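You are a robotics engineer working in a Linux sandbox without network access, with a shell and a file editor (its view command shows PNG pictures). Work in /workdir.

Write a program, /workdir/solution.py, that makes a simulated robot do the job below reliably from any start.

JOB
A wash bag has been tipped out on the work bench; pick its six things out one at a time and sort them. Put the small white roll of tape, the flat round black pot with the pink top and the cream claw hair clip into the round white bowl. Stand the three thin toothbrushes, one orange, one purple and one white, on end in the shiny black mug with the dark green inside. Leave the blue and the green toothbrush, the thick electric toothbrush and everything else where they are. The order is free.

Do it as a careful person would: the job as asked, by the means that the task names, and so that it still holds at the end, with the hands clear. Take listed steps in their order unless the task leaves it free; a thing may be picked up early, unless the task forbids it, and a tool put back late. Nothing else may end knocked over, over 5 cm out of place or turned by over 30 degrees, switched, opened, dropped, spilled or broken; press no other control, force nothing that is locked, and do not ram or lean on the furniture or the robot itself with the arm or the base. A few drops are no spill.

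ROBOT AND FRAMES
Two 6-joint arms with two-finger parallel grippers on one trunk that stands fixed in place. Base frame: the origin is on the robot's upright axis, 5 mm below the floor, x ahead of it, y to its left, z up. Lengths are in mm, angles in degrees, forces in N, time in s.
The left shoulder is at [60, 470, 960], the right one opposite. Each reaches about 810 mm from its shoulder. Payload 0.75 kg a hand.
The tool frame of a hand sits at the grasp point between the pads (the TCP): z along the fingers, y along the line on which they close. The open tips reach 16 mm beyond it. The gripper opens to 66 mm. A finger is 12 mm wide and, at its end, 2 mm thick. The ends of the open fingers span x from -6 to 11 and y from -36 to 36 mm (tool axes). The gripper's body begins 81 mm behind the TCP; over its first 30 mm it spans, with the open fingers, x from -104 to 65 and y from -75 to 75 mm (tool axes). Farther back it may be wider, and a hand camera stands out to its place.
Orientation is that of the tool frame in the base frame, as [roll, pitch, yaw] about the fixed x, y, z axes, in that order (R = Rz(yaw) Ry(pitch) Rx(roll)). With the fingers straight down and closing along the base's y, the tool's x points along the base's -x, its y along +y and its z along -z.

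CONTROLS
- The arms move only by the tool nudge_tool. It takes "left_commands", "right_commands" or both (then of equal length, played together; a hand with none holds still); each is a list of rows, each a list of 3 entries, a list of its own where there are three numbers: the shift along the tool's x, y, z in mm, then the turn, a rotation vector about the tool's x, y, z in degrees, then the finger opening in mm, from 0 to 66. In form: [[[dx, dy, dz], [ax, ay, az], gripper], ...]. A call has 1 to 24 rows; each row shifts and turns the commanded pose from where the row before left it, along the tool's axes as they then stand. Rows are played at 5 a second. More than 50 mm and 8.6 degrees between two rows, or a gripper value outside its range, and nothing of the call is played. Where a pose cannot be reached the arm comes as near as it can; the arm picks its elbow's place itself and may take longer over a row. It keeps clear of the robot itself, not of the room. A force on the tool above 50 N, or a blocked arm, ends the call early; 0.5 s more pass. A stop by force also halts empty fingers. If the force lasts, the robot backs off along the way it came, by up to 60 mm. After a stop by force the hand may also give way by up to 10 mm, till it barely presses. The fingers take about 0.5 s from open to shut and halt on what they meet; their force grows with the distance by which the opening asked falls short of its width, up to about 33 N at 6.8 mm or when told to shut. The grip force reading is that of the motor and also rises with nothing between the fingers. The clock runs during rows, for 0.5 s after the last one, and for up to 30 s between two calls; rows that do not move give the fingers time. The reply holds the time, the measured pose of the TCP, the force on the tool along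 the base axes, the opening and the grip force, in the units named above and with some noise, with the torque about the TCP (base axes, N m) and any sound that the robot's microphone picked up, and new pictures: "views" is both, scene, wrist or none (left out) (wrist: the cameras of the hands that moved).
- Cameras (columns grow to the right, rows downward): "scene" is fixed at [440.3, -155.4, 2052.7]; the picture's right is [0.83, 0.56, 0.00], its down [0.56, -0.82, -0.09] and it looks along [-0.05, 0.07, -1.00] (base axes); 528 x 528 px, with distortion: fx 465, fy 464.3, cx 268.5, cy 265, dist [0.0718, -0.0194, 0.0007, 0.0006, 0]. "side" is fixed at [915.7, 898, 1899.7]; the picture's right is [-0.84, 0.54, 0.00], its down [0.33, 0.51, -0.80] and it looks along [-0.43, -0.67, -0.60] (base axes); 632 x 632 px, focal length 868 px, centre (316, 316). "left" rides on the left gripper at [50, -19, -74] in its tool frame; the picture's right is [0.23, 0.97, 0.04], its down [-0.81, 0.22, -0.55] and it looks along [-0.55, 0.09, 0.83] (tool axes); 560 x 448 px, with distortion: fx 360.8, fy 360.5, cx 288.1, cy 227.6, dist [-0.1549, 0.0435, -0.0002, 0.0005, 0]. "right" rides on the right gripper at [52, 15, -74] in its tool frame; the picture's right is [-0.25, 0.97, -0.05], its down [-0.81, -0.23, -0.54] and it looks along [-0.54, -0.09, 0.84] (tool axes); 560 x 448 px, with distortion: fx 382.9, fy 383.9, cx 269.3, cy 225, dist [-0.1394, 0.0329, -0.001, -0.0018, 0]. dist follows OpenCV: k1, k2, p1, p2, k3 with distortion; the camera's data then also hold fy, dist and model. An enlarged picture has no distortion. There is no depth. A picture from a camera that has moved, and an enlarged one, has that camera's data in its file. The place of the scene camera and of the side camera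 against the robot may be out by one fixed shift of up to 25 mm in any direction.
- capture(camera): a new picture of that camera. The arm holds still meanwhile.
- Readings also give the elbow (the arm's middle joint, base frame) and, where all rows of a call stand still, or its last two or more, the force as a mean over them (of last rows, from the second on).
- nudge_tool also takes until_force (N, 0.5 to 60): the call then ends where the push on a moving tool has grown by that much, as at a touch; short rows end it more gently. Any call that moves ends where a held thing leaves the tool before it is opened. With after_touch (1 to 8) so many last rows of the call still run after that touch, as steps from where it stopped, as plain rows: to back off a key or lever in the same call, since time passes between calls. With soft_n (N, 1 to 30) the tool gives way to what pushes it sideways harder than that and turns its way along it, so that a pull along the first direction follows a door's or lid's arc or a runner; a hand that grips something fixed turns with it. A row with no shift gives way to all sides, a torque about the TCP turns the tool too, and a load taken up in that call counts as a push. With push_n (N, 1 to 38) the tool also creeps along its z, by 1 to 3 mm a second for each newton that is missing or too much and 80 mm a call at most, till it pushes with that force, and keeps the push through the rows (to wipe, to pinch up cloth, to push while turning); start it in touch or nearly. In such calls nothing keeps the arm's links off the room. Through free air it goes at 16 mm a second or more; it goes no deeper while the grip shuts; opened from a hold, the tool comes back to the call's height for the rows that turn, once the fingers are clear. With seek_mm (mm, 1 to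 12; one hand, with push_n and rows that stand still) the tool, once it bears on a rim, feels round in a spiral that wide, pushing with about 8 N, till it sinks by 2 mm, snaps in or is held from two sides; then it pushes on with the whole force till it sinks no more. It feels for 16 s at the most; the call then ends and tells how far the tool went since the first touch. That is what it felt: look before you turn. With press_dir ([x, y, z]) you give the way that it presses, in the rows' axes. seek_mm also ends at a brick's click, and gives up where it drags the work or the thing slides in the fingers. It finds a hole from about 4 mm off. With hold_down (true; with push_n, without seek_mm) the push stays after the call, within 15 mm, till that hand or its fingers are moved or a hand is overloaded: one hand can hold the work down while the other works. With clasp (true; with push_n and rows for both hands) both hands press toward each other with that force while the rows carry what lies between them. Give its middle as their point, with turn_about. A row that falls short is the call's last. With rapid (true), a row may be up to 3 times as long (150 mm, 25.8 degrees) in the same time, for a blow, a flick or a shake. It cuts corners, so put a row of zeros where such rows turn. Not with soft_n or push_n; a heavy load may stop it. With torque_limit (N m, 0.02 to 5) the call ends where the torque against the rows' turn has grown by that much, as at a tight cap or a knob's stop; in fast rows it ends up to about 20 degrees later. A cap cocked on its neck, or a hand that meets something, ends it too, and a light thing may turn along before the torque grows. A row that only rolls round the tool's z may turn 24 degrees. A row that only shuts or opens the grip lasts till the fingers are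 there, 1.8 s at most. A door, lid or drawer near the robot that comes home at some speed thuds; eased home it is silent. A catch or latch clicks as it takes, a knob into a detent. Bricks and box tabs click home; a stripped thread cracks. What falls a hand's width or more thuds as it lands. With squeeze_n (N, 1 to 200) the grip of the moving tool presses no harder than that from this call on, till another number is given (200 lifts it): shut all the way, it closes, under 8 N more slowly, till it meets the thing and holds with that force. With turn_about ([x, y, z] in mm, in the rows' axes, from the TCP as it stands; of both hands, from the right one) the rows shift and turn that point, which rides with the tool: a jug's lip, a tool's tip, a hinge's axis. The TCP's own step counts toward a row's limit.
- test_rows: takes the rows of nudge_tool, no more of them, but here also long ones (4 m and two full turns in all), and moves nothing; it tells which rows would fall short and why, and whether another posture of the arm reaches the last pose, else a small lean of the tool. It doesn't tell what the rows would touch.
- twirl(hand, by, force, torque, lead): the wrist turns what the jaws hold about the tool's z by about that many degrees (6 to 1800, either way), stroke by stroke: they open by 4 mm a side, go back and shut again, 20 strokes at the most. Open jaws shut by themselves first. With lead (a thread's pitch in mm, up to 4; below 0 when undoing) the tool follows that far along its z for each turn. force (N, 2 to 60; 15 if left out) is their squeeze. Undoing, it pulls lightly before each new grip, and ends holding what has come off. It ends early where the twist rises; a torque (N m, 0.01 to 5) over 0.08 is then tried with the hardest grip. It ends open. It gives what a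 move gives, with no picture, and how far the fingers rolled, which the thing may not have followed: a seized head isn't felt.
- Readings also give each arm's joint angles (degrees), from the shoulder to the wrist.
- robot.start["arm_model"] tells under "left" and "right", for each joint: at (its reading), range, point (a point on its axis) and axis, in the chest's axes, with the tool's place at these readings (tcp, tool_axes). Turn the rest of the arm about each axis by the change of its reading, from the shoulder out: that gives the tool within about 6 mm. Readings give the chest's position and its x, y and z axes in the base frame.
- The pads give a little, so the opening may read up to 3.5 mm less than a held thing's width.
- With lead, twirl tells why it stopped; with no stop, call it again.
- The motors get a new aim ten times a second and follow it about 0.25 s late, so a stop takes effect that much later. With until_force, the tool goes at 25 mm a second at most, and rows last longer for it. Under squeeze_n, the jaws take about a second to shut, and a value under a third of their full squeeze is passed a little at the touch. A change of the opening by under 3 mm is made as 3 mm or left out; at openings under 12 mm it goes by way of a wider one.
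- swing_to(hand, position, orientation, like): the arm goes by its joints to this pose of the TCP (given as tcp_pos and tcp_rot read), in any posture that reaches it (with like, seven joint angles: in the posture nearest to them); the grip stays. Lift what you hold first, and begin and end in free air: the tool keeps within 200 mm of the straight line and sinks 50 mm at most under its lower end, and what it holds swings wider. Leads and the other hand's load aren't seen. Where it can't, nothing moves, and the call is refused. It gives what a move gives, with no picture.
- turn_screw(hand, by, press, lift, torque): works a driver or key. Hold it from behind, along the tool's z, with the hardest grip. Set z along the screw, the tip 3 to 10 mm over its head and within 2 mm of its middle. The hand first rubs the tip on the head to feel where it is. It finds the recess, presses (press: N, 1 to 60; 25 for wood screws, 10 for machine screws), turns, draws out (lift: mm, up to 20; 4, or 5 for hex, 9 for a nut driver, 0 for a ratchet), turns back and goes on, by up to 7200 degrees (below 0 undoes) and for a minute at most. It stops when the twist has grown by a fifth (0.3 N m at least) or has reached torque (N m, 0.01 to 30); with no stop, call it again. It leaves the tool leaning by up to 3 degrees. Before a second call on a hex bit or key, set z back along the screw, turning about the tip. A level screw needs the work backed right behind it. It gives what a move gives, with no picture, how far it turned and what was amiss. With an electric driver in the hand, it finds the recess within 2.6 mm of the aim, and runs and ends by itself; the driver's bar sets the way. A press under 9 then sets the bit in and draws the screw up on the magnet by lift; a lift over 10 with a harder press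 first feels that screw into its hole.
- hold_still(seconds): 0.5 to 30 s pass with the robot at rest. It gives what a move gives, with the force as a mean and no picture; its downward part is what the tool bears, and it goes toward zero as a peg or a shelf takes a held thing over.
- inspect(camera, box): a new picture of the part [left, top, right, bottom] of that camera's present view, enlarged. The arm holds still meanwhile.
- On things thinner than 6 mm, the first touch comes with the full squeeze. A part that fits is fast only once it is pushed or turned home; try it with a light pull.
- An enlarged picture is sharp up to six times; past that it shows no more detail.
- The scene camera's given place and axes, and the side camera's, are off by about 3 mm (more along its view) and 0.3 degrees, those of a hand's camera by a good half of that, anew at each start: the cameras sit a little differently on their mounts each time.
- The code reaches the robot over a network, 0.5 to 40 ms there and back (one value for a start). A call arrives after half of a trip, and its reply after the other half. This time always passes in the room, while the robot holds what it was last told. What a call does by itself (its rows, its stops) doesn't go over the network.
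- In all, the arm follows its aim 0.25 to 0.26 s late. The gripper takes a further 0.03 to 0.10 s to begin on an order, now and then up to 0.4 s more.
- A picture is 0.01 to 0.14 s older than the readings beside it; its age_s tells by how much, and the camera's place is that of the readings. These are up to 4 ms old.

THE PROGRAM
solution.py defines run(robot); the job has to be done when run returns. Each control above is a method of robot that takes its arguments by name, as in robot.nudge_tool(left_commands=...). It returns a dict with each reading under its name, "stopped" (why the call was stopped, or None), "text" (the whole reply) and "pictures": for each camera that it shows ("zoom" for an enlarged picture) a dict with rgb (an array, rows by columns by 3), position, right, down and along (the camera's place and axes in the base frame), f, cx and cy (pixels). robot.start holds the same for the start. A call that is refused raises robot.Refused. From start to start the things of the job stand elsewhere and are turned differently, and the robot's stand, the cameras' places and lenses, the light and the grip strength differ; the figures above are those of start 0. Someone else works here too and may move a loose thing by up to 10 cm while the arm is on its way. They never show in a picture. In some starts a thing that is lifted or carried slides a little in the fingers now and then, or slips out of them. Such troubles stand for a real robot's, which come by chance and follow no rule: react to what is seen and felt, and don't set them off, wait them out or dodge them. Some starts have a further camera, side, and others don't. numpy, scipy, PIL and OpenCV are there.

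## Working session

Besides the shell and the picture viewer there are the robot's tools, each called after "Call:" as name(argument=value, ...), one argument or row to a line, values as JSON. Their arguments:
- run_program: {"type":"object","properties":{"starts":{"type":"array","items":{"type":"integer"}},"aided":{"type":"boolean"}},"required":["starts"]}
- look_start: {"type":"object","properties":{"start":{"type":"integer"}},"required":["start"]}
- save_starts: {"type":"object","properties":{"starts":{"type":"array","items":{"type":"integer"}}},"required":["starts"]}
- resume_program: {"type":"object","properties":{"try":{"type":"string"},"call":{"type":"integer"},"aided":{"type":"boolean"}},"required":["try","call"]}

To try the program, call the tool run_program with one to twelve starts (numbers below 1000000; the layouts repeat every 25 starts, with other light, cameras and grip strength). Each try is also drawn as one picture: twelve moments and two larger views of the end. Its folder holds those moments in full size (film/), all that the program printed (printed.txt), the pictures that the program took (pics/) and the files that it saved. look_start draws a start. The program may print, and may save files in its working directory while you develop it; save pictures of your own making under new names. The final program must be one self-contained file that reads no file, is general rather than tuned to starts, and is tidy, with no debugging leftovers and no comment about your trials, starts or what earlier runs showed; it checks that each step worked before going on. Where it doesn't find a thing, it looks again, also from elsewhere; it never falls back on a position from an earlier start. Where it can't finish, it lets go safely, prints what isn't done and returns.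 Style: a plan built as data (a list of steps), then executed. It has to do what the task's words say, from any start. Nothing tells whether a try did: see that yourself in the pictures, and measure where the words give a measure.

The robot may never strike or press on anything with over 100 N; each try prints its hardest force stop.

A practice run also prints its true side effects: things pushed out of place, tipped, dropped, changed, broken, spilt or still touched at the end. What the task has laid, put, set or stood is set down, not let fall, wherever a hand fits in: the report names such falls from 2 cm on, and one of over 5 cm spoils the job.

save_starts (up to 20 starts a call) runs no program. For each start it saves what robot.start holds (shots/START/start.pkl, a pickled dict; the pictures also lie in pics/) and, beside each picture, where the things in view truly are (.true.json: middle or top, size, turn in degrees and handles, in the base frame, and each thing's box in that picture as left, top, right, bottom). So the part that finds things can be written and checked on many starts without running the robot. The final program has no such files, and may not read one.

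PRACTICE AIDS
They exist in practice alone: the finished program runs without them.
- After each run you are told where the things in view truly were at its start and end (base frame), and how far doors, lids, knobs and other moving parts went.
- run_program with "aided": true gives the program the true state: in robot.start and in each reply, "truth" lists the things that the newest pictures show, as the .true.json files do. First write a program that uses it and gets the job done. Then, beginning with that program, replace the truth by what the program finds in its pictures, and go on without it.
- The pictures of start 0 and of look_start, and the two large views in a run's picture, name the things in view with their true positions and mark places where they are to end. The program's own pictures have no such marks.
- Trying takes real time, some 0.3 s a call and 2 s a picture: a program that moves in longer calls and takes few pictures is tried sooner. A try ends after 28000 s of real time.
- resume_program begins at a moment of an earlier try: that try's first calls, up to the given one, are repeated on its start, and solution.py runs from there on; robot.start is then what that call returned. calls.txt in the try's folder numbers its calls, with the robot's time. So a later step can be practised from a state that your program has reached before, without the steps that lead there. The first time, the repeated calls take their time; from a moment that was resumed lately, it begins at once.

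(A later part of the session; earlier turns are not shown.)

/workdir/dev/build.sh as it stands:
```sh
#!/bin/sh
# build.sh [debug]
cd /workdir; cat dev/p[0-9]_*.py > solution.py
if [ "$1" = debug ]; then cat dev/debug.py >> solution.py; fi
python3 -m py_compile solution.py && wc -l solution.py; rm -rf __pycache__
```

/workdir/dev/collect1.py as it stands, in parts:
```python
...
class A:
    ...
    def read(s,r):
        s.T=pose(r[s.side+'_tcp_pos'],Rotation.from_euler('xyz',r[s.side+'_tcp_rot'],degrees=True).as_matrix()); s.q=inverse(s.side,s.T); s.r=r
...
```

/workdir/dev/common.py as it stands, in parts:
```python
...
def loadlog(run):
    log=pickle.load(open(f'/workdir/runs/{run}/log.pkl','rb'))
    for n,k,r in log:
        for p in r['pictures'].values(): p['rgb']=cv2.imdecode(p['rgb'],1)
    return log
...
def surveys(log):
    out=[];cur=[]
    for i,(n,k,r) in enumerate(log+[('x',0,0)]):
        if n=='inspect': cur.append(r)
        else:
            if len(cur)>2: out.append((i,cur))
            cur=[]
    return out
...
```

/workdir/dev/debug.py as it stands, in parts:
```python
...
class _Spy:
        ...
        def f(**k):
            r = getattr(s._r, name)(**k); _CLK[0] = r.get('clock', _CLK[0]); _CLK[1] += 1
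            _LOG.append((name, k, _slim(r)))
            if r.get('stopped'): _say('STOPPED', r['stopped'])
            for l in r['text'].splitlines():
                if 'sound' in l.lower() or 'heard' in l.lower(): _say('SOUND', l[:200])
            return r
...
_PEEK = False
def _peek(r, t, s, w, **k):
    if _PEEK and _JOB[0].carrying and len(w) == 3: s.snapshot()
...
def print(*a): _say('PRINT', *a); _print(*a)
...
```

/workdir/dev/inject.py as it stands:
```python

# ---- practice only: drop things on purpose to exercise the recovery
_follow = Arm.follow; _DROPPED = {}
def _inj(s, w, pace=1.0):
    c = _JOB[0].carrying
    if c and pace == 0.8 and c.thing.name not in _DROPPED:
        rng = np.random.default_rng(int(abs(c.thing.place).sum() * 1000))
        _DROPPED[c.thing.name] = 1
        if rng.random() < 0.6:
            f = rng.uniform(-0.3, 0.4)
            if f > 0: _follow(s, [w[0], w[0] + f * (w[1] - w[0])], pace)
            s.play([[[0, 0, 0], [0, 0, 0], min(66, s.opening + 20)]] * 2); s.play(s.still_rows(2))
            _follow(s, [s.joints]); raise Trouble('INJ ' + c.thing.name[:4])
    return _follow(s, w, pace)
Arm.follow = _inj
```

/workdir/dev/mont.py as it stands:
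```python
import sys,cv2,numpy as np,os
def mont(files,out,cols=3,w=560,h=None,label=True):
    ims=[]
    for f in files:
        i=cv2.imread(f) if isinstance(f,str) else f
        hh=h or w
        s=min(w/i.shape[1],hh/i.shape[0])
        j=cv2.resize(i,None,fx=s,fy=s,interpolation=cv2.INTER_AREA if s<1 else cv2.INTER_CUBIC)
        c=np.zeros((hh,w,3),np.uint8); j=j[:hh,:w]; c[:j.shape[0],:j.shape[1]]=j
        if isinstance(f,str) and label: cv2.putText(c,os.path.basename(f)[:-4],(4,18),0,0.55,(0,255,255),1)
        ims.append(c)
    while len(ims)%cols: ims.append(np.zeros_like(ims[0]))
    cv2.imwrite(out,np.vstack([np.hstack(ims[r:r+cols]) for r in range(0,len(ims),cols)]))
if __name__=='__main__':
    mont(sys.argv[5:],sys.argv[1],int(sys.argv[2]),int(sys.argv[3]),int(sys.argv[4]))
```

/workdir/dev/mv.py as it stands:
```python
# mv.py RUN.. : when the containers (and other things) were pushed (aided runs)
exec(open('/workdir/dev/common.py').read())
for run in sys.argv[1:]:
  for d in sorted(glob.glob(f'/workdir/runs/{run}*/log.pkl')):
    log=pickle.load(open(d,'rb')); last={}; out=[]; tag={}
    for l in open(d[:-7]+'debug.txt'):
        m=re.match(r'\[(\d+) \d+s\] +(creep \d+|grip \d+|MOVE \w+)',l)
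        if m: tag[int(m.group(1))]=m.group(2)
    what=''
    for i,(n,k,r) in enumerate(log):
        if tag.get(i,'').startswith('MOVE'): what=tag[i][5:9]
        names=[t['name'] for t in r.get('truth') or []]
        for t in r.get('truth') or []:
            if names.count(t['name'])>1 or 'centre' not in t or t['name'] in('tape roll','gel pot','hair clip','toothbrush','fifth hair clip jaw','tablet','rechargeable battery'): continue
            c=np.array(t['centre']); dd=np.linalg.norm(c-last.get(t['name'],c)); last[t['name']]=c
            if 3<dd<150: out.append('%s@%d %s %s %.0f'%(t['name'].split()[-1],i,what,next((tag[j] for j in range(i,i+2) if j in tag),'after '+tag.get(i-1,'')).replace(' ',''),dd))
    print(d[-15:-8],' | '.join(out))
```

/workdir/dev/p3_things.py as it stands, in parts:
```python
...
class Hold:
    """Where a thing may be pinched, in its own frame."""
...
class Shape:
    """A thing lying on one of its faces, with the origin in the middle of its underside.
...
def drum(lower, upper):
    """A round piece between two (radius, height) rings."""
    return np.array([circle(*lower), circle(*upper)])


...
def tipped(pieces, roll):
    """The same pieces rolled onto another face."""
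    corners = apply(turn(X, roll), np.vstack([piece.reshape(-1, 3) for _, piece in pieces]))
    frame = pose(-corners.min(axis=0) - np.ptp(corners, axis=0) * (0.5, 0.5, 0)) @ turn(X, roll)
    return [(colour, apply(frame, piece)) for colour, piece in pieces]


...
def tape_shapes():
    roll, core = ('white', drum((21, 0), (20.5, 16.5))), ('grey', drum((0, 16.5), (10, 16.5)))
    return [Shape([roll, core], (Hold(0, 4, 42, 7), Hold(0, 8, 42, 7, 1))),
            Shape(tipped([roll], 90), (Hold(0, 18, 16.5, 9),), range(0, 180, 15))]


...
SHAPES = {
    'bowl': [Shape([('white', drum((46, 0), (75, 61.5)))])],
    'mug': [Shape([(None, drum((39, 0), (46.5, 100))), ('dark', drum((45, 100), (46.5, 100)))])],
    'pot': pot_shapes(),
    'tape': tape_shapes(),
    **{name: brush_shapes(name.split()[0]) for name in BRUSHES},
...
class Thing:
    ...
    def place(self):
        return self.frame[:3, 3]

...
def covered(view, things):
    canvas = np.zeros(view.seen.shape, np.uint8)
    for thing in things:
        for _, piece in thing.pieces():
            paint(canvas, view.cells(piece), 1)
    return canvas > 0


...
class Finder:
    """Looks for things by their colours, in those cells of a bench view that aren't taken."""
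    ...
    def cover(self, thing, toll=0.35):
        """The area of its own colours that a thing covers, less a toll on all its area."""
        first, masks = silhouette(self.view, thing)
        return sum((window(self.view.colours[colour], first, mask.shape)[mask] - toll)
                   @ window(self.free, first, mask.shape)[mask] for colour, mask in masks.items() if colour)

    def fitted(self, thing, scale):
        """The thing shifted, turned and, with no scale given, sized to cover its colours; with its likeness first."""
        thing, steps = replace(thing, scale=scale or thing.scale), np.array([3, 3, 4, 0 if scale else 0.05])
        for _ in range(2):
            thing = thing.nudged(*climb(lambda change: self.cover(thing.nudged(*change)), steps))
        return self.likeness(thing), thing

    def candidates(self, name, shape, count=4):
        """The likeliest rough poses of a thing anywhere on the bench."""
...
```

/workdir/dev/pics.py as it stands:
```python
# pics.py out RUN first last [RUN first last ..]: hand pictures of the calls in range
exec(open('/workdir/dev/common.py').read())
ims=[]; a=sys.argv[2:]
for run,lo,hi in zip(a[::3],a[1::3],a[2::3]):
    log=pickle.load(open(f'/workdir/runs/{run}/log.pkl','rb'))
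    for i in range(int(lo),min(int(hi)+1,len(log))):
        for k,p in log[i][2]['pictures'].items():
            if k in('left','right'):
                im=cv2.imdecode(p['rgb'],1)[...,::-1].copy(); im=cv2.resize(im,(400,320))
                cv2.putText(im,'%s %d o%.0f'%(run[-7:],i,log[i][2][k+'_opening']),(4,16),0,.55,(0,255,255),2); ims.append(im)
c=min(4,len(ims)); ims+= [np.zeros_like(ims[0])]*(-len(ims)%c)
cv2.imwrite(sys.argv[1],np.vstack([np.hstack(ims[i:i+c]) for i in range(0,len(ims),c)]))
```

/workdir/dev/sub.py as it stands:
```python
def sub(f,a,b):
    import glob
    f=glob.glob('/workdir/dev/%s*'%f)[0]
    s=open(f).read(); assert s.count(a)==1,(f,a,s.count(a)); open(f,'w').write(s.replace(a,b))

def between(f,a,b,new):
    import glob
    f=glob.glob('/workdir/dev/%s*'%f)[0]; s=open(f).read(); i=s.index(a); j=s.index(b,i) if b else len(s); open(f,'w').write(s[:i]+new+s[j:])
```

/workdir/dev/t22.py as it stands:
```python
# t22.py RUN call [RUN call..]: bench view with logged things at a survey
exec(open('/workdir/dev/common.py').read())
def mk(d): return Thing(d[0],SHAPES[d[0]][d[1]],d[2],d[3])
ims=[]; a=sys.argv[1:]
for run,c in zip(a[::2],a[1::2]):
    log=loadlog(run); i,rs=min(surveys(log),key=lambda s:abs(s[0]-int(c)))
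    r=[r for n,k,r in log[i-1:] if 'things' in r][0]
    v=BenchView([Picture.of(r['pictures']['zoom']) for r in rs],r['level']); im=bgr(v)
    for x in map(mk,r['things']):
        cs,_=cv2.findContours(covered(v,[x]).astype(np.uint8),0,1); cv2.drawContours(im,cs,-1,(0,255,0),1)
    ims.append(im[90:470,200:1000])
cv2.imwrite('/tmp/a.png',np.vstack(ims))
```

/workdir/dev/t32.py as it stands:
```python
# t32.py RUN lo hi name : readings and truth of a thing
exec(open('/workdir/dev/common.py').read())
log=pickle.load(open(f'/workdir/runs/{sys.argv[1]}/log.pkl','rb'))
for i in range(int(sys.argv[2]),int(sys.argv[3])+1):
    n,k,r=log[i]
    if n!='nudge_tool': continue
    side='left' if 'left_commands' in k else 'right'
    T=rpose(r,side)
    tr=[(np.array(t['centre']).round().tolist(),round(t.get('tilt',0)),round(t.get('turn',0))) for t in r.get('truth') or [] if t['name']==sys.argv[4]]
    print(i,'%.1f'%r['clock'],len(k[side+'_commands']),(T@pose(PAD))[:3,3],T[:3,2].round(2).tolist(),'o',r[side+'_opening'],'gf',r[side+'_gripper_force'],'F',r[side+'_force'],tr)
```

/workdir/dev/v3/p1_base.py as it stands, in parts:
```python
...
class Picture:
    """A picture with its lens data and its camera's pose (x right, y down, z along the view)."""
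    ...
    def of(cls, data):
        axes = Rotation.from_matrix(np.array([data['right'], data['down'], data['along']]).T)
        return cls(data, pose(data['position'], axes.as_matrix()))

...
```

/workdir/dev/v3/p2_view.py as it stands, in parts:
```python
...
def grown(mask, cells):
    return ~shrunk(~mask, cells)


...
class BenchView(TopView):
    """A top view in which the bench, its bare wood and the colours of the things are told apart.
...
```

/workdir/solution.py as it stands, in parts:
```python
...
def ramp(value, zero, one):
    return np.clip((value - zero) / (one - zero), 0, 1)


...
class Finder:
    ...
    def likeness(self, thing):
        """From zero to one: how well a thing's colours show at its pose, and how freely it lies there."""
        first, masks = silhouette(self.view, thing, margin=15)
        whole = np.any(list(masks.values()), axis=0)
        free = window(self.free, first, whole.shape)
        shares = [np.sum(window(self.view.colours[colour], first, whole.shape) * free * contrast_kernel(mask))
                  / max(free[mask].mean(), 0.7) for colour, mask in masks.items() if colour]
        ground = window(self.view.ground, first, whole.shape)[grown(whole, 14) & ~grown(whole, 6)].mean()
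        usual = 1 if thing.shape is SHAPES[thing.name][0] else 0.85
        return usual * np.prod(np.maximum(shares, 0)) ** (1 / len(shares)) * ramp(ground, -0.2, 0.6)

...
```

View /tmp/a.png

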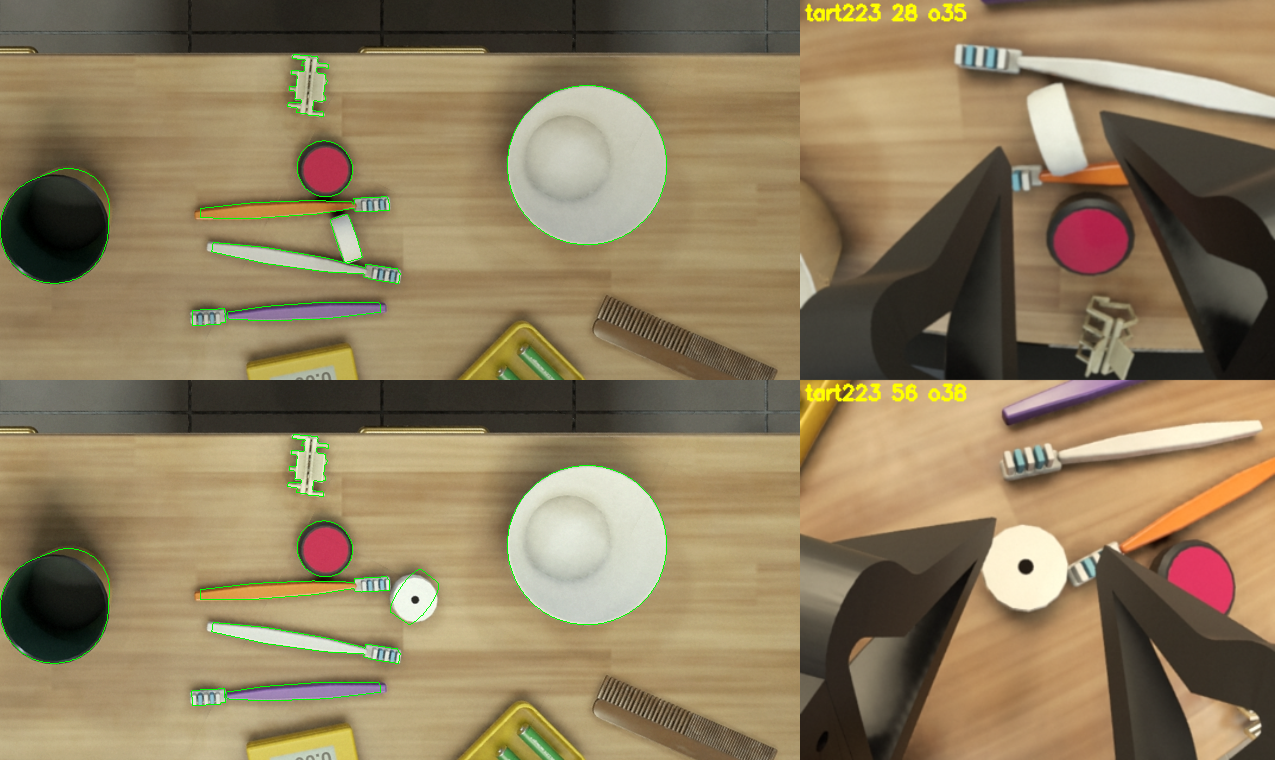

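```bash
cd /workdir && python3 - <<'E'
exec(open('dev/sub.py').read())
between('p3','def tape_shapes():','def brush_shapes','''def tape_shapes():
    """One face shows the wide core, the other only a small hole."""
    roll, holds = ('white', drum((21, 0), (20.5, 16.5))), (Hold(0, 4, 42, 7), Hold(0, 8, 42, 7, 1))
    flat = [Shape([roll, ('grey', drum((0, 16.5), (core, 16.5)))], holds) for core in (10, 3)]
    return flat + [Shape(tipped([roll], 90), (Hold(0, 18, 16.5, 9),), range(0, 180, 15))]


''')
E
cat > dev/t36.py <<'E'
# t36.py RUN call name : likeness of all candidates per shape at a survey
exec(open('/workdir/dev/common.py').read())
def mk(d): return Thing(d[0],SHAPES[d[0]][d[1]],d[2],d[3])
a=sys.argv[1:]
for run,c,name in zip(a[::3],a[1::3],a[2::3]):
    name=[n for n in SHAPES if n.startswith(name)][0]
    log=loadlog(run); i,rs=min(surveys(log),key=lambda s:abs(s[0]-int(c)))
    r=[r for n,k,r in log[i-1:] if 'things' in r][0]
    v=BenchView([Picture.of(r['pictures']['zoom']) for r in rs],r['level'])
    F=Finder(v,grown(covered(v,[mk(x) for x in r['things'] if x[0]!=name]),1))
    for k,sh in enumerate(SHAPES[name]):
        fs=sorted((F.fitted(g,None) for g in F.candidates(name,sh)),key=lambda f:-f[0])[:3]
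        print(run,c,name[:4],k,['%.2f %s s%.2f c%.0f'%(s,t.place[:2].round(),t.scale,F.cover(t)) for s,t in fs])
E
OMP_NUM_THREADS=1 python3 dev/t36.py 016_start223 25 tape 016_start223 53 tape 016_start223 121 tape 014_start222 20 tape
```

```text
016_start223 25 tape 0 ['0.31 [719. 153.] s0.82 c45', '0.04 [ 664. -156.] s0.82 c139', '0.00 [789. 157.] s0.87 c201']
016_start223 25 tape 1 ['0.17 [722. 154.] s0.82 c47', '0.06 [ 660. -157.] s0.82 c288', '0.06 [ 660. -156.] s0.82 c288']
016_start223 25 tape 2 ['0.79 [ 514. -117.] s1.04 c555', '0.62 [ 749. -312.] s1.22 c787', '0.48 [721. 151.] s0.82 c178']
016_start223 53 tape 0 ['0.39 [496. -48.] s1.02 c759', '0.30 [719. 153.] s0.82 c44', '0.06 [ 663. -157.] s0.82 c139']
016_start223 53 tape 1 ['0.82 [496. -48.] s1.05 c1068', '0.22 [722. 153.] s0.82 c48', '0.06 [ 660. -157.] s0.82 c292']
016_start223 53 tape 2 ['0.62 [ 749. -311.] s1.22 c778', '0.53 [492. -51.] s1.22 c772', '0.48 [721. 151.] s0.82 c177']
016_start223 121 tape 0 ['0.39 [489. -58.] s1.03 c759', '0.31 [720. 153.] s0.82 c44', '0.05 [ 664. -156.] s0.82 c139']
016_start223 121 tape 1 ['0.83 [489. -58.] s1.04 c1065', '0.20 [722. 154.] s0.82 c49', '0.07 [ 659. -156.] s0.82 c289']
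016_start223 121 tape 2 ['0.62 [ 749. -312.] s1.22 c784', '0.53 [486. -61.] s1.22 c767', '0.48 [721. 151.] s0.82 c179']
014_start222 20 tape 0 ['0.74 [ 437. -127.] s1.02 c532', '0.30 [743. 127.] s0.82 c68', '0.22 [ 603. -121.] s0.85 c258']
014_start222 20 tape 1 ['0.36 [ 439. -126.] s1.04 c352', '0.10 [ 598. -130.] s0.82 c229', '0.00 [ 611. -108.] s0.82 c174']
014_start222 20 tape 2 ['0.59 [ 439. -129.] s1.04 c302', '0.54 [ 574. -259.] s1.13 c631', '0.49 [733. 123.] s0.82 c201']
```

```bash
cd /workdir && python3 - <<'E'
exec(open('dev/sub.py').read())
sub('p3','''        usual = 1 if thing.shape is SHAPES[thing.name][0] else 0.85
''','''        usual = 1 if thing.shape is SHAPES[thing.name][0] else 0.85 - 0.25 * ramp(abs(thing.scale - 1.02), 0.14, 0.2)
''')
E
OMP_NUM_THREADS=1 python3 dev/t33.py 016_start101 016_start104 016_start207 | sed 's/  */ /g'; sh dev/build.sh debug; cat dev/inject.py >> solution.py
```

```text
start101 l H 36 size [52.0, 25.0, 37.0] pad 30.4 dir [ 0.3 -0.2 -0.9] miss [-1.3 0.3 -0.8] sink [ 0.2 0.7 -3.6] dt 3.2 open 23.0 22.7 gf 6.5 6.3 dz -2.3
start104 r H 41 size [58.0, 28.0, 41.0] pad 33.5 dir [ 0.5 0. -0.9] miss [-1.2 -0.8 -0.9] sink [ 1.1 -1.4 -0.5] dt 3.1 open 25.2 25.2 gf 8.1 8.2 dz -5.4
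start207 r H 41 size [59.0, 29.0, 42.0] pad 34.8 dir [-0. 0. -1.] miss [ 0.1 -0.5 1. ] sink [ 0.5 -0.3 -1.6] dt 3.1 open 25.7 12.8 gf 3.9 5.2 dz -1.3
start207 l H 41 size [59.0, 29.0, 42.0] pad 34.0 dir [-0.2 0. -1. ] miss [ 0.8 0.3 -0.3] sink [ 0.1 -0.1 0. ] dt 2.9 open 27.3 13.2 gf 6.3 4.4 dz 1.9
1521 solution.py
```

Call:
run_program(
  starts=[218,214,223,16,101,219],
  aided=true,
)

```text
start 218: the program ran to its end; ended at 549 s after 452 calls; force stops 0; side effects: hair clip on the floor; picture: runs/017_start218/film.png
truly, at the start (base frame, mm): tape roll middle [454.0, -17.0, 911.0], turned 96.0 degrees; washing bowl middle [434.0, 210.0, 923.0], turned -53.0 degrees; gel pot middle [342.0, -6.0, 902.0], turned -141.0 degrees; hair clip middle [338.0, -159.0, 913.0], turned -122.0 degrees; toothbrush middle [528.0, -86.0, 901.0], turned -69.0 degrees; tooth mug middle [542.0, -391.0, 946.0], turned 110.0 degrees; toothbrush middle [468.0, -49.0, 901.0], turned 98.0 degrees; toothbrush middle [431.0, -47.0, 901.0], turned 93.0 degrees; fifth hair clip jaw middle [327.0, -150.0, 912.0], turned to -0.0 degrees (shut 0.0, open 45.0); cleaning cloth middle [346.0, 557.0, 897.0], its own corners [[450.0, 500.0, 897.0], [404.0, 657.0, 897.0], [245.0, 613.0, 896.0], [292.0, 456.0, 897.0]], 100% lying open; water jug middle [577.0, 528.0, 956.0], turned 102.0 degrees; saline bottle cap middle [624.0, -156.0, 1005.0], turned -118.0 degrees; folded glasses middle [371.0, 747.0, 915.0], turned -94.0 degrees; saline bottle middle [624.0, -156.0, 952.0], turned -118.0 degrees; comb middle [564.0, 340.0, 896.0], turned -75.0 degrees; scarf ring middle [529.0, 714.0, 902.0], turned 96.0 degrees
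truly, at the end (base frame, mm): tape roll middle [433.0, 240.0, 906.0], turned 149.0 degrees; washing bowl middle [435.0, 219.0, 923.0], turned -55.0 degrees; gel pot middle [437.0, 198.0, 915.0], turned 163.0 degrees; hair clip middle [-415.0, -106.0, 5.0], turned 32.0 degrees; toothbrush middle [561.0, -402.0, 978.0], turned -10.0 degrees; tooth mug middle [542.0, -391.0, 946.0], turned 110.0 degrees; toothbrush middle [562.0, -378.0, 981.0], turned 0.0 degrees; toothbrush middle [563.0, -389.0, 976.0], turned -6.0 degrees; cleaning cloth middle [346.0, 557.0, 897.0], its own corners [[450.0, 500.0, 897.0], [404.0, 657.0, 897.0], [245.0, 613.0, 896.0], [292.0, 456.0, 897.0]], 100% lying open; folded glasses middle [371.0, 747.0, 915.0], turned -94.0 degrees; second monday morning lid middle [444.0, -783.0, 915.0], turned to -0.0 degrees (shut 0.0, open 115.0); water jug middle [577.0, 528.0, 956.0], turned 102.0 degrees; second tuesday morning lid middle [449.0, -810.0, 915.0], turned to -0.0 degrees (shut 0.0, open 115.0); second wednesday morning lid middle [454.0, -837.0, 915.0], turned to -0.0 degrees (shut 0.0, open 115.0); second thursday morning lid middle [459.0, -864.0, 915.0], turned to -0.0 degrees (shut 0.0, open 115.0); trinket dish middle [547.0, 767.0, 903.0], turned -84.0 degrees
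truly, parts that move: fifth hair clip jaw turns from 0 (shut) to 45 (open) degrees: -0 at the start, -0 to -0 on the way, -0 at the end; battery drawer slides from 0 (shut) to 345 (open) mm: 0 at the start, 0 to 0 on the way, 0 at the end; second monday morning lid turns from 0 (shut) to 115 (open) degrees: -0 at the start, -0 to -0 on the way, -0 at the end; second tuesday morning lid turns from 0 (shut) to 115 (open) degrees: -0 at the start, -0 to -0 on the way, -0 at the end; second wednesday morning lid turns from 0 (shut) to 115 (open) degrees: -0 at the start, -0 to -0 on the way, -0 at the end; battery tester slider slides from 0 (shut) to 15 (open) mm: -0 at the start, -0 to -0 on the way, -0 at the end; second thursday morning lid turns from 0 (shut) to 115 (open) degrees: -0 at the start, -0 to -0 on the way, -0 at the end; pill crusher lever turns from -75 (shut) to 0 (open) degrees: -75 at the start, -75 to -75 on the way, -75 at the end
INJ tape
INJ pot
the fingers did not close on the clip
INJ clip
the clip is not in sight
INJ oran
INJ purp
the clip is not in sight
the clip is not in sight
not done: the clip is not in the bowl

start 214: the program ran to its end; ended at 536 s after 417 calls; force stops 0; side effects: none; picture: runs/017_start214/film.png
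truly, at the start (base frame, mm): tape roll middle [470.0, 156.0, 923.0], turned 97.0 degrees; washing bowl middle [421.0, 363.0, 939.0], turned 105.0 degrees; gel pot middle [411.0, 157.0, 915.0], turned -173.0 degrees; hair clip middle [409.0, 71.0, 927.0], turned 82.0 degrees; toothbrush middle [520.0, 125.0, 912.0], turned 96.0 degrees; tooth mug middle [553.0, -86.0, 957.0], turned 92.0 degrees; toothbrush middle [490.0, 128.0, 912.0], turned 96.0 degrees; toothbrush middle [457.0, 128.0, 912.0], turned 97.0 degrees; second monday morning lid middle [467.0, -614.0, 926.0], turned to -0.0 degrees (shut 0.0, open 115.0); second tuesday morning lid middle [472.0, -642.0, 926.0], turned to -0.0 degrees (shut 0.0, open 115.0); fifth hair clip jaw middle [425.0, 67.0, 926.0], turned to -0.0 degrees (shut 0.0, open 45.0); second wednesday morning lid middle [478.0, -669.0, 926.0], turned to -0.0 degrees (shut 0.0, open 115.0); second thursday morning lid middle [483.0, -697.0, 926.0], turned to -0.0 degrees (shut 0.0, open 115.0); morning pill organiser middle [486.0, -696.0, 914.0], turned -79.0 degrees; second sunday morning lid middle [499.0, -780.0, 926.0], turned to -0.0 degrees (shut 0.0, open 115.0)
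truly, at the end (base frame, mm): tape roll middle [421.0, 395.0, 918.0], turned 56.0 degrees; washing bowl middle [419.0, 369.0, 939.0], turned 107.0 degrees; gel pot middle [419.0, 396.0, 937.0], turned 160.0 degrees; hair clip middle [421.0, 350.0, 933.0], turned -2.0 degrees; toothbrush middle [572.0, -99.0, 993.0], turned -4.0 degrees; tooth mug middle [554.0, -85.0, 957.0], turned 92.0 degrees; toothbrush middle [570.0, -71.0, 991.0], turned 17.0 degrees; toothbrush middle [580.0, -83.0, 995.0], turned 14.0 degrees; cleaning cloth middle [355.0, 732.0, 908.0], its own corners [[461.0, 676.0, 907.0], [413.0, 834.0, 907.0], [254.0, 788.0, 907.0], [302.0, 630.0, 908.0]], 100% lying open; second monday morning lid middle [467.0, -614.0, 926.0], turned to -0.0 degrees (shut 0.0, open 115.0); second tuesday morning lid middle [472.0, -642.0, 926.0], turned to -0.0 degrees (shut 0.0, open 115.0); second wednesday morning lid middle [478.0, -669.0, 926.0], turned to -0.0 degrees (shut 0.0, open 115.0); second thursday morning lid middle [483.0, -697.0, 926.0], turned to -0.0 degrees (shut 0.0, open 115.0); fifth hair clip jaw middle [418.0, 334.0, 930.0], turned to -0.0 degrees (shut 0.0, open 45.0); comb middle [519.0, 543.0, 906.0], turned -117.0 degrees; morning pill organiser middle [486.0, -696.0, 914.0], turned -79.0 degrees
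truly, parts that move: second monday morning lid turns from 0 (shut) to 115 (open) degrees: -0 at the start, -0 to -0 on the way, -0 at the end; second tuesday morning lid turns from 0 (shut) to 115 (open) degrees: -0 at the start, -0 to -0 on the way, -0 at the end; fifth hair clip jaw turns from 0 (shut) to 45 (open) degrees: -0 at the start, -0 to -0 on the way, -0 at the end; second wednesday morning lid turns from 0 (shut) to 115 (open) degrees: -0 at the start, -0 to -0 on the way, -0 at the end; second thursday morning lid turns from 0 (shut) to 115 (open) degrees: -0 at the start, -0 to -0 on the way, -0 at the end; second sunday morning lid turns from 0 (shut) to 115 (open) degrees: -0 at the start, -0 to -0 on the way, -0 at the end; battery tester slider slides from 0 (shut) to 15 (open) mm: -0 at the start, -0 to -0 on the way, -0 at the end; pill crusher lever turns from -75 (shut) to 0 (open) degrees: -75 at the start, -75 to -75 on the way, -75 at the end
INJ tape
the tape is no longer where it was
INJ pot
the pot did not get down into the bowl
the pot did not get down into the bowl
INJ purp
INJ whit

start 223: the program ran to its end; ended at 374 s after 287 calls; force stops 0; side effects: none; picture: runs/017_start223/film.png
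truly, at the start (base frame, mm): tape roll middle [521.0, -112.0, 930.0], turned 18.0 degrees; washing bowl middle [445.0, 109.0, 939.0], turned -51.0 degrees; gel pot middle [455.0, -131.0, 917.0], turned -171.0 degrees; hair clip middle [372.0, -154.0, 928.0], turned 175.0 degrees; toothbrush middle [547.0, -151.0, 916.0], turned 81.0 degrees; tooth mug middle [496.0, -384.0, 961.0], turned -164.0 degrees; toothbrush middle [598.0, -167.0, 916.0], turned -87.0 degrees; toothbrush middle [495.0, -163.0, 916.0], turned 93.0 degrees; cleaning cloth middle [465.0, 461.0, 912.0], its own corners [[564.0, 392.0, 912.0], [535.0, 554.0, 912.0], [372.0, 528.0, 912.0], [401.0, 365.0, 912.0]], 100% lying open; fifth hair clip jaw middle [375.0, -140.0, 928.0], turned to -0.0 degrees (shut 0.0, open 45.0); folded glasses middle [511.0, 649.0, 930.0], turned -100.0 degrees
truly, at the end (base frame, mm): tape roll middle [425.0, 105.0, 921.0], turned 37.0 degrees; washing bowl middle [446.0, 110.0, 939.0], turned -51.0 degrees; gel pot middle [465.0, 119.0, 930.0], turned -77.0 degrees; hair clip middle [425.0, 84.0, 950.0], turned 101.0 degrees; toothbrush middle [460.0, -394.0, 1008.0], turned -178.0 degrees; tooth mug middle [496.0, -384.0, 961.0], turned -164.0 degrees; toothbrush middle [520.0, -389.0, 997.0], turned 21.0 degrees; toothbrush middle [492.0, -362.0, 995.0], turned 124.0 degrees; cleaning cloth middle [465.0, 461.0, 912.0], its own corners [[564.0, 392.0, 912.0], [535.0, 554.0, 912.0], [372.0, 528.0, 912.0], [401.0, 365.0, 912.0]], 100% lying open; second monday morning lid middle [417.0, -886.0, 931.0], turned to -0.0 degrees (shut 0.0, open 115.0)
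truly, parts that move: fifth hair clip jaw turns from 0 (shut) to 45 (open) degrees: -0 at the start, -0 to 3.2 on the way, -0 at the end; second monday morning lid turns from 0 (shut) to 115 (open) degrees: -0 at the start, -0 to -0 on the way, -0 at the end; battery tester slider slides from 0 (shut) to 15 (open) mm: -0 at the start, -0 to -0 on the way, -0 at the end; pill crusher lever turns from -75 (shut) to 0 (open) degrees: -75 at the start, -75 to -75 on the way, -75 at the end; dental drawer slides from 0 (shut) to 348 (open) mm: 0 at the start, 0 to 0 on the way, 0 at the end; tablet drawer slides from 0 (shut) to 348 (open) mm: 0 at the start, 0 to 0 on the way, 0 at the end
INJ tape

start 16: the program ran to its end; ended at 679 s after 524 calls; force stops 3, the hardest at 50 N; side effects: none; picture: runs/017_start16/film.png
truly, at the start (base frame, mm): tape roll middle [497.0, -105.0, 926.0], turned 88.0 degrees; washing bowl middle [492.0, 242.0, 940.0], turned -169.0 degrees; gel pot middle [380.0, -18.0, 917.0], turned -24.0 degrees; hair clip middle [388.0, -178.0, 929.0], turned 163.0 degrees; toothbrush middle [553.0, -136.0, 916.0], turned 91.0 degrees; tooth mug middle [442.0, -387.0, 960.0], turned 137.0 degrees; toothbrush middle [510.0, -122.0, 916.0], turned 87.0 degrees; toothbrush middle [476.0, -119.0, 916.0], turned 87.0 degrees; fifth hair clip jaw middle [394.0, -164.0, 928.0], turned to -0.0 degrees (shut 0.0, open 45.0); cleaning cloth middle [476.0, 479.0, 911.0], its own corners [[571.0, 406.0, 911.0], [548.0, 569.0, 911.0], [385.0, 549.0, 911.0], [408.0, 386.0, 912.0]], 100% lying open; folded glasses middle [529.0, 663.0, 930.0], turned -102.0 degrees; water jug middle [676.0, 475.0, 971.0], turned 124.0 degrees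; battery tester slider middle [647.0, -214.0, 938.0], slid to -0.0 (shut 0.0, open 15.0)
truly, at the end (base frame, mm): tape roll middle [464.0, 239.0, 934.0], turned 82.0 degrees; washing bowl middle [497.0, 238.0, 940.0], turned -168.0 degrees; gel pot middle [501.0, 238.0, 922.0], turned -7.0 degrees; hair clip middle [490.0, 274.0, 951.0], turned 40.0 degrees; toothbrush middle [433.0, -371.0, 997.0], turned 75.0 degrees; tooth mug middle [443.0, -393.0, 960.0], turned 137.0 degrees; toothbrush middle [459.0, -373.0, 994.0], turned 20.0 degrees; toothbrush middle [464.0, -383.0, 996.0], turned 15.0 degrees; cleaning cloth middle [476.0, 479.0, 911.0], its own corners [[571.0, 406.0, 911.0], [548.0, 569.0, 911.0], [385.0, 549.0, 911.0], [408.0, 386.0, 912.0]], 100% lying open; folded glasses middle [529.0, 663.0, 930.0], turned -102.0 degrees; second monday morning lid middle [372.0, -860.0, 929.0], turned to -0.0 degrees (shut 0.0, open 115.0); tablet middle [572.0, -645.0, 915.0], turned -111.0 degrees; tablet middle [585.0, -613.0, 915.0], turned -111.0 degrees; second tuesday morning lid middle [373.0, -887.0, 929.0], turned to -0.0 degrees (shut 0.0, open 115.0); tablet middle [597.0, -582.0, 915.0], turned -111.0 degrees; tablet dish middle [601.0, -620.0, 914.0], turned -111.0 degrees
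truly, parts that move: fifth hair clip jaw turns from 0 (shut) to 45 (open) degrees: -0 at the start, -0 to 44.7 on the way, -0 at the end; battery tester slider slides from 0 (shut) to 15 (open) mm: -0 at the start, -0 to -0 on the way, -0 at the end; pill crusher lever turns from -75 (shut) to 0 (open) degrees: -75 at the start, -75 to -75 on the way, -75 at the end; dental drawer slides from 0 (shut) to 345 (open) mm: 0 at the start, 0 to 0 on the way, 0 at the end; battery drawer slides from 0 (shut) to 345 (open) mm: 0 at the start, 0 to 0 on the way, 0 at the end; tablet drawer slides from 0 (shut) to 345 (open) mm: 0 at the start, 0 to 0 on the way, 0 at the end; second monday morning lid turns from 0 (shut) to 115 (open) degrees: -0 at the start, -0 to -0 on the way, -0 at the end; second tuesday morning lid turns from 0 (shut) to 115 (open) degrees: -0 at the start, -0 to -0 on the way, -0 at the end
INJ tape
the fingers did not get down beside the tape
INJ pot
stopped in row 3 (left hand): the force on the tool passed its limit at 50 N (the readings are from after the stop); the commanded pose is now the measured one
the pot did not get down into the bowl
stopped in row 3 (left hand): the force on the tool passed its limit at 50 N (the readings are from after the stop); the commanded pose is now the measured one
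the pot did not get down into the bowl
stopped in row 3 (left hand): the force on the tool passed its limit at 50 N (the readings are from after the stop); the commanded pose is now the measured one
the pot did not get down into the bowl
INJ oran
INJ purp
INJ whit

start 101: the program ran to its end; ended at 415 s after 279 calls; force stops 0; side effects: none; picture: runs/017_start101/film.png
truly, at the start (base frame, mm): tape roll middle [454.0, 72.0, 830.0], turned 104.0 degrees; washing bowl middle [384.0, 279.0, 845.0], turned 65.0 degrees; gel pot middle [344.0, -12.0, 825.0], turned 69.0 degrees; hair clip middle [348.0, -78.0, 835.0], turned 7.0 degrees; toothbrush middle [594.0, -14.0, 824.0], turned -2.0 degrees; tooth mug middle [504.0, -154.0, 865.0], turned 127.0 degrees; toothbrush middle [478.0, 68.0, 824.0], turned 95.0 degrees; toothbrush middle [428.0, 59.0, 824.0], turned 111.0 degrees; fifth hair clip jaw middle [347.0, -91.0, 835.0], turned to -0.0 degrees (shut 0.0, open 45.0); battery tester middle [562.0, 78.0, 831.0], turned -80.0 degrees; saline bottle cap middle [638.0, -94.0, 908.0], turned -64.0 degrees; battery tester slider middle [585.0, 48.0, 844.0], slid to -0.0 (shut 0.0, open 13.0); saline bottle middle [638.0, -94.0, 865.0], turned -64.0 degrees
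truly, at the end (base frame, mm): tape roll middle [381.0, 293.0, 829.0], turned 147.0 degrees; washing bowl middle [384.0, 279.0, 845.0], turned 65.0 degrees; gel pot middle [382.0, 277.0, 845.0], turned 65.0 degrees; hair clip middle [365.0, 297.0, 856.0], turned 88.0 degrees; toothbrush middle [523.0, -141.0, 897.0], turned -7.0 degrees; tooth mug middle [503.0, -152.0, 865.0], turned 127.0 degrees; toothbrush middle [522.0, -151.0, 892.0], turned -10.0 degrees; toothbrush middle [519.0, -164.0, 896.0], turned -10.0 degrees; second monday morning lid middle [409.0, -604.0, 837.0], turned to -0.0 degrees (shut 0.0, open 115.0); cleaning cloth middle [377.0, 604.0, 820.0], its own corners [[469.0, 548.0, 820.0], [434.0, 691.0, 820.0], [289.0, 659.0, 820.0], [325.0, 515.0, 821.0]], 100% lying open; second tuesday morning lid middle [413.0, -630.0, 837.0], turned to -0.0 degrees (shut 0.0, open 115.0); second wednesday morning lid middle [416.0, -656.0, 837.0], turned to -0.0 degrees (shut 0.0, open 115.0); second thursday morning lid middle [420.0, -682.0, 837.0], turned to -0.0 degrees (shut 0.0, open 115.0); second friday morning lid middle [423.0, -708.0, 837.0], turned to -0.0 degrees (shut 0.0, open 115.0); morning pill organiser middle [423.0, -681.0, 827.0], turned -82.0 degrees; second saturday morning lid middle [427.0, -734.0, 837.0], turned to -0.0 degrees (shut 0.0, open 115.0)
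truly, parts that move: fifth hair clip jaw turns from 0 (shut) to 45 (open) degrees: -0 at the start, -0 to 3.3 on the way, -0 at the end; battery tester slider slides from 0 (shut) to 13 (open) mm: -0 at the start, -0 to -0 on the way, -0 at the end; second monday morning lid turns from 0 (shut) to 115 (open) degrees: -0 at the start, -0 to -0 on the way, -0 at the end; second tuesday morning lid turns from 0 (shut) to 115 (open) degrees: -0 at the start, -0 to -0 on the way, -0 at the end; second wednesday morning lid turns from 0 (shut) to 115 (open) degrees: -0 at the start, -0 to -0 on the way, -0 at the end; second thursday morning lid turns from 0 (shut) to 115 (open) degrees: -0 at the start, -0 to -0 on the way, -0 at the end; second friday morning lid turns from 0 (shut) to 115 (open) degrees: -0 at the start, -0 to -0 on the way, -0 at the end; second saturday morning lid turns from 0 (shut) to 115 (open) degrees: -0 at the start, -0 to -0 on the way, -0 at the end
INJ tape
the pot is no longer where it was
INJ clip
INJ purp

start 219: the program ran to its end; ended at 523 s after 394 calls; force stops 0; side effects: tooth mug tipped; tooth mug was pushed out of place; picture: runs/017_start219/film.png
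truly, at the start (base frame, mm): tape roll middle [506.0, -93.0, 856.0], turned 90.0 degrees; washing bowl middle [519.0, 129.0, 867.0], turned 155.0 degrees; gel pot middle [419.0, -15.0, 847.0], turned 67.0 degrees; hair clip middle [435.0, -190.0, 857.0], turned 85.0 degrees; toothbrush middle [542.0, -204.0, 846.0], turned 76.0 degrees; tooth mug middle [446.0, -394.0, 887.0], turned -7.0 degrees; toothbrush middle [517.0, -112.0, 846.0], turned 80.0 degrees; toothbrush middle [481.0, -120.0, 846.0], turned 83.0 degrees; fifth hair clip jaw middle [447.0, -193.0, 857.0], turned to -0.0 degrees (shut 0.0, open 45.0); pill crusher lever middle [553.0, -372.0, 932.0], turned to -75.0 degrees (shut -75.0, open 0.0); saline bottle cap middle [611.0, -296.0, 946.0], turned -131.0 degrees; saline bottle middle [611.0, -296.0, 895.0], turned -131.0 degrees; pill crusher middle [570.0, -405.0, 859.0], turned 27.0 degrees; rechargeable battery middle [639.0, 47.0, 850.0], turned -104.0 degrees
truly, at the end (base frame, mm): tape roll middle [519.0, 115.0, 851.0], turned -32.0 degrees; washing bowl middle [519.0, 129.0, 867.0], turned 155.0 degrees; gel pot middle [519.0, 114.0, 867.0], turned 4.0 degrees; hair clip middle [504.0, 103.0, 893.0], turned -138.0 degrees; toothbrush middle [464.0, -224.0, 846.0], turned 30.0 degrees; tooth mug middle [412.0, -493.0, 881.0], turned -46.0 degrees; toothbrush middle [451.0, -446.0, 847.0], turned 40.0 degrees; toothbrush middle [454.0, -464.0, 849.0], turned 41.0 degrees; second monday morning lid middle [339.0, -782.0, 858.0], turned to -0.0 degrees (shut 0.0, open 115.0); pill crusher lever middle [553.0, -372.0, 932.0], turned to -75.0 degrees (shut -75.0, open 0.0); cleaning cloth middle [520.0, 446.0, 842.0], its own corners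 [[603.0, 373.0, 842.0], [593.0, 524.0, 842.0], [441.0, 517.0, 842.0], [452.0, 365.0, 842.0]], 100% lying open; tablet middle [561.0, -545.0, 846.0], turned -84.0 degrees; morning pill organiser middle [339.0, -858.0, 848.0], turned -92.0 degrees; folded glasses middle [581.0, 612.0, 859.0], turned -106.0 degrees; tablet middle [565.0, -577.0, 846.0], turned -84.0 degrees; tablet middle [568.0, -609.0, 846.0], turned -84.0 degrees
truly, parts that move: fifth hair clip jaw turns from 0 (shut) to 45 (open) degrees: -0 at the start, -0 to 22.7 on the way, -0 at the end; pill crusher lever turns from -75 (shut) to 0 (open) degrees: -75 at the start, -75 to -75 on the way, -75 at the end; battery tester slider slides from 0 (shut) to 14 (open) mm: -0 at the start, -0 to -0 on the way, -0 at the end; dental drawer slides from 0 (shut) to 319 (open) mm: 0 at the start, 0 to 0 on the way, 0 at the end; second monday morning lid turns from 0 (shut) to 115 (open) degrees: -0 at the start, -0 to -0 on the way, -0 at the end; second tuesday morning lid turns from 0 (shut) to 115 (open) degrees: -0 at the start, -0 to -0 on the way, -0 at the end; second wednesday morning lid turns from 0 (shut) to 115 (open) degrees: -0 at the start, -0 to -0 on the way, -0 at the end; second thursday morning lid turns from 0 (shut) to 115 (open) degrees: -0 at the start, -0 to -0 on the way, -0 at the end
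INJ oran
INJ purp
INJ whit
the mug is not in sight
the mug is not in sight
the mug is not in sight
not done: the white toothbrush is not in the mug
```

```bash
cd /workdir; f(){ sed 's/ toothbrush//; s/  */ /g; s/ turn .*//' | cut -c1-190; }; grep -B8 -A1 "did not close on the clip" runs/017_start218/debug.txt | f; echo; grep -B12 -m1 "pot did not get down" runs/017_start214/debug.txt | grep -v sight | f;  echo; grep -B13 -m1 "pot did not get down" runs/017_start16/debug.txt | grep -v sight| f; echo; grep -B9 -A5 "INJ whit" runs/017_start219/debug.txt | grep -v -E "sight|creep" | f; OMP_NUM_THREADS=1 python3 dev/mv.py 017_start219
```

```text
[152 198s] grip 55 -> 54.7
[153 200s] hook failed follow Traceback (most recent call last):
 File "solution.py", line 1469, in g
 try: after(r, _tm.process_time() - t, *a, **k)
 ~~~~~^^^^^^^^^^^^^^^^^^^^^^^^^^^^^^^^^^^^
TypeError: _peek() takes 4 positional arguments but 5 were given

[153 200s] PRINT the fingers did not close on the clip
[154 204s] hook failed follow Traceback (most recent call last):

 try: after(r, _tm.process_time() - t, *a, **k)
 ~~~~~^^^^^^^^^^^^^^^^^^^^^^^^^^^^^^^^^^^^
TypeError: _peek() takes 4 positional arguments but 5 were given

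[121 162s] creep 10 miss [-0.1 0.5 -7.1]
[122 163s] hook failed follow Traceback (most recent call last):
 File "solution.py", line 1469, in g
 try: after(r, _tm.process_time() - t, *a, **k)
 ~~~~~^^^^^^^^^^^^^^^^^^^^^^^^^^^^^^^^^^^^
TypeError: _peek() takes 4 positional arguments but 5 were given

[122 163s] creep 0 miss [ -1.7 0.2 -17. ]
[122 163s] PRINT the pot did not get down into the bowl

 ~~~~~^^^^^^^^^^^^^^^^^^^^^^^^^^^^^^^^^^^^
TypeError: _peek() takes 4 positional arguments but 5 were given

[137 191s] creep 50 miss [-0.4 -0.3 -1.6]
[138 192s] hook failed follow Traceback (most recent call last):
 File "solution.py", line 1469, in g
 try: after(r, _tm.process_time() - t, *a, **k)
 ~~~~~^^^^^^^^^^^^^^^^^^^^^^^^^^^^^^^^^^^^
TypeError: _peek() takes 4 positional arguments but 5 were given

[138 192s] creep 10 miss [ -2. -0.1 -25.4]
[139 193s] STOPPED stopped in row 3 (left hand): the force on the tool passed its limit at 50 N (the readings are from after the stop); the commanded pose is now the measured one
[139 193s] PRINT stopped in row 3 (left hand): the force on the tool passed its limit at 50 N (the readings are from after the stop); the commanded pose is now the measured one
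[139 193s] PRINT the pot did not get down into the bowl

 ~~~~~^^^^^^^^^^^^^^^^^^^^^^^^^^^^^^^^^^^^
TypeError: _peek() takes 4 positional arguments but 5 were given

[282 374s] hook failed follow Traceback (most recent call last):
 File "solution.py", line 1469, in g
 try: after(r, _tm.process_time() - t, *a, **k)
 ~~~~~^^^^^^^^^^^^^^^^^^^^^^^^^^^^^^^^^^^^
TypeError: _peek() takes 4 positional arguments but 5 were given

[285 377s] PRINT INJ whit
[286 378s] grip 0 -> 0.0
[287 382s] hook failed follow Traceback (most recent call last):
 File "solution.py", line 1469, in g
 try: after(r, _tm.process_time() - t, *a, **k)
 ~~~~~^^^^^^^^^^^^^^^^^^^^^^^^^^^^^^^^^^^^
tart219 mug@299 whit after 13 | mug@300 whit after 94 | mug@301 whit creep12 9
```

```bash
cd /workdir && sed -i 's/def _peek(r, t, s, w, \*\*k)/def _peek(r, t, s, w, *a, **k)/' dev/debug.py; for d in runs/017*; do grep -E '^\[' $d/debug.txt | grep -v "hook failed" > /tmp/x && cp /tmp/x $d/debug.txt; done; f(){ sed 's/ toothbrush//; s/  */ /g; s/ turn .*//' | cut -c1-200; }; grep -B8 "did not close on the clip" runs/017_start218/debug.txt | grep -v sight | f | head -6; OMP_NUM_THREADS=1 python3 dev/t32.py 017_start218 149 150 'hair clip'; echo; grep -B14 -m1 "pot did not get down" runs/017_start214/debug.txt | grep -E "view|MOVE" | f;  grep -B17 -m1 "pot did not get down" runs/017_start16/debug.txt | grep -E "view|MOVE"| f; echo; grep -A8 "INJ whit" runs/017_start219/debug.txt | grep -E "view|MOVE" | f; OMP_NUM_THREADS=1 python3 dev/t22.py 017_start219 298;  OMP_NUM_THREADS=1 python3 dev/pics.py /tmp/b.png 017_start214 116 120 017_start16 133 137;  python3 - <<'E'
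import cv2,numpy as np
a=cv2.imread('/tmp/a.png')[:,:520];b=cv2.imread('/tmp/b.png'); b=cv2.resize(b,(950,380)); cv2.imwrite('/tmp/a.png',np.hstack([a,b]))
E
```

```text
[142 179s] MOVE clip right relay cost 5.6 2.0s grasp [ 6.7 0. 31.8] [-0.16, 0.0, -0.99] open 55 q [ 50. 23. 82. -2. 84. -12.] [ 55. 40. 54. 4. 80. 140.] goal [370. 20. 895.]
[144 187s] snapped clip [0.8 1.1 0. ] 0.90 vis 0.91 was 0.75
[147 190s] creep 14 miss [-0.8 -0.3 2.3]
[148 191s] creep 4 miss [-0.6 0.9 -4.1]
[149 191s] creep 0 miss [-0.1 1.7 0.2]
[150 196s] grip 0 -> 0.0
149 191.4 1 [ 340.5 -153.   923.9] [-0.08, -0.16, -0.98] o 55.1 gf 0.0 F [1.7, 1.5, 5.6] [([373.0, -196.0, 913.0], 0, 0)]
150 195.6 2 [ 340.2 -153.6  922.1] [-0.08, -0.16, -0.98] o 0.0 gf 17.3 F [-0.8, -1.3, 3.3] [([373.0, -196.0, 913.0], 0, 0)]

[105 137s] view 0.4s bowl[429,381,0]/2 mug[560,-78,0]/5 pot[418,198,0]/8 oran[478,142,0]/91 purp[500,139,0]/92 whit[528,135,0]/96 clip[422,80,0]/82 tape*~[428,403,4]/0
[105 137s] MOVE pot left final cost 1.8 1.7s grasp [0. 0. 8.4] [0.0, 0.26, -0.97] open 66 q [-44. 30. 75. 9. 85. 34.] [-21. 10. 105. 14. 70. 61.] goal [429. 398. 918.]
[120 162s] view 0.4s bowl[492,244,0]/11 mug[438,-387,0]/4 pot[376,-10,0]/4 oran[471,-113,0]/88 purp[506,-110,0]/91 whit[576,-82,0]/92 clip[387,-171,0]/163 tape*~~[513,224,4]/0
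[120 162s] MOVE pot left final cost 2.7 1.0s grasp [0. 0. 8.2] [0.25, -0.07, -0.97] open 66 q [-62. 42. 53. 15. 77. 133.] [-30. 37. 59. 7. 99. 20.] goal [474. 261. 928.]

[296 382s] view 3.7s bowl[529,133,0]/-12 mug[456,-393,0]/-8 whit[513,-327,0]/14 tape*[528,116,4]/0 pot*[528,118,20]/0 clip*[512,120,36]/0 oran*[440,-426,84]/-104 purp*[461,-425,79]/-96
[296 382s] MOVE white right relay cost 15.5 1.6s grasp [ 4.8 0. 10.1] [0.45, -0.15, -0.88] open 25 q [ 23. 17. 113. -28. 26. 33.] [ 36. 18. 111. -25. 25. 28.] goal [ 475. -220. 841.]
```

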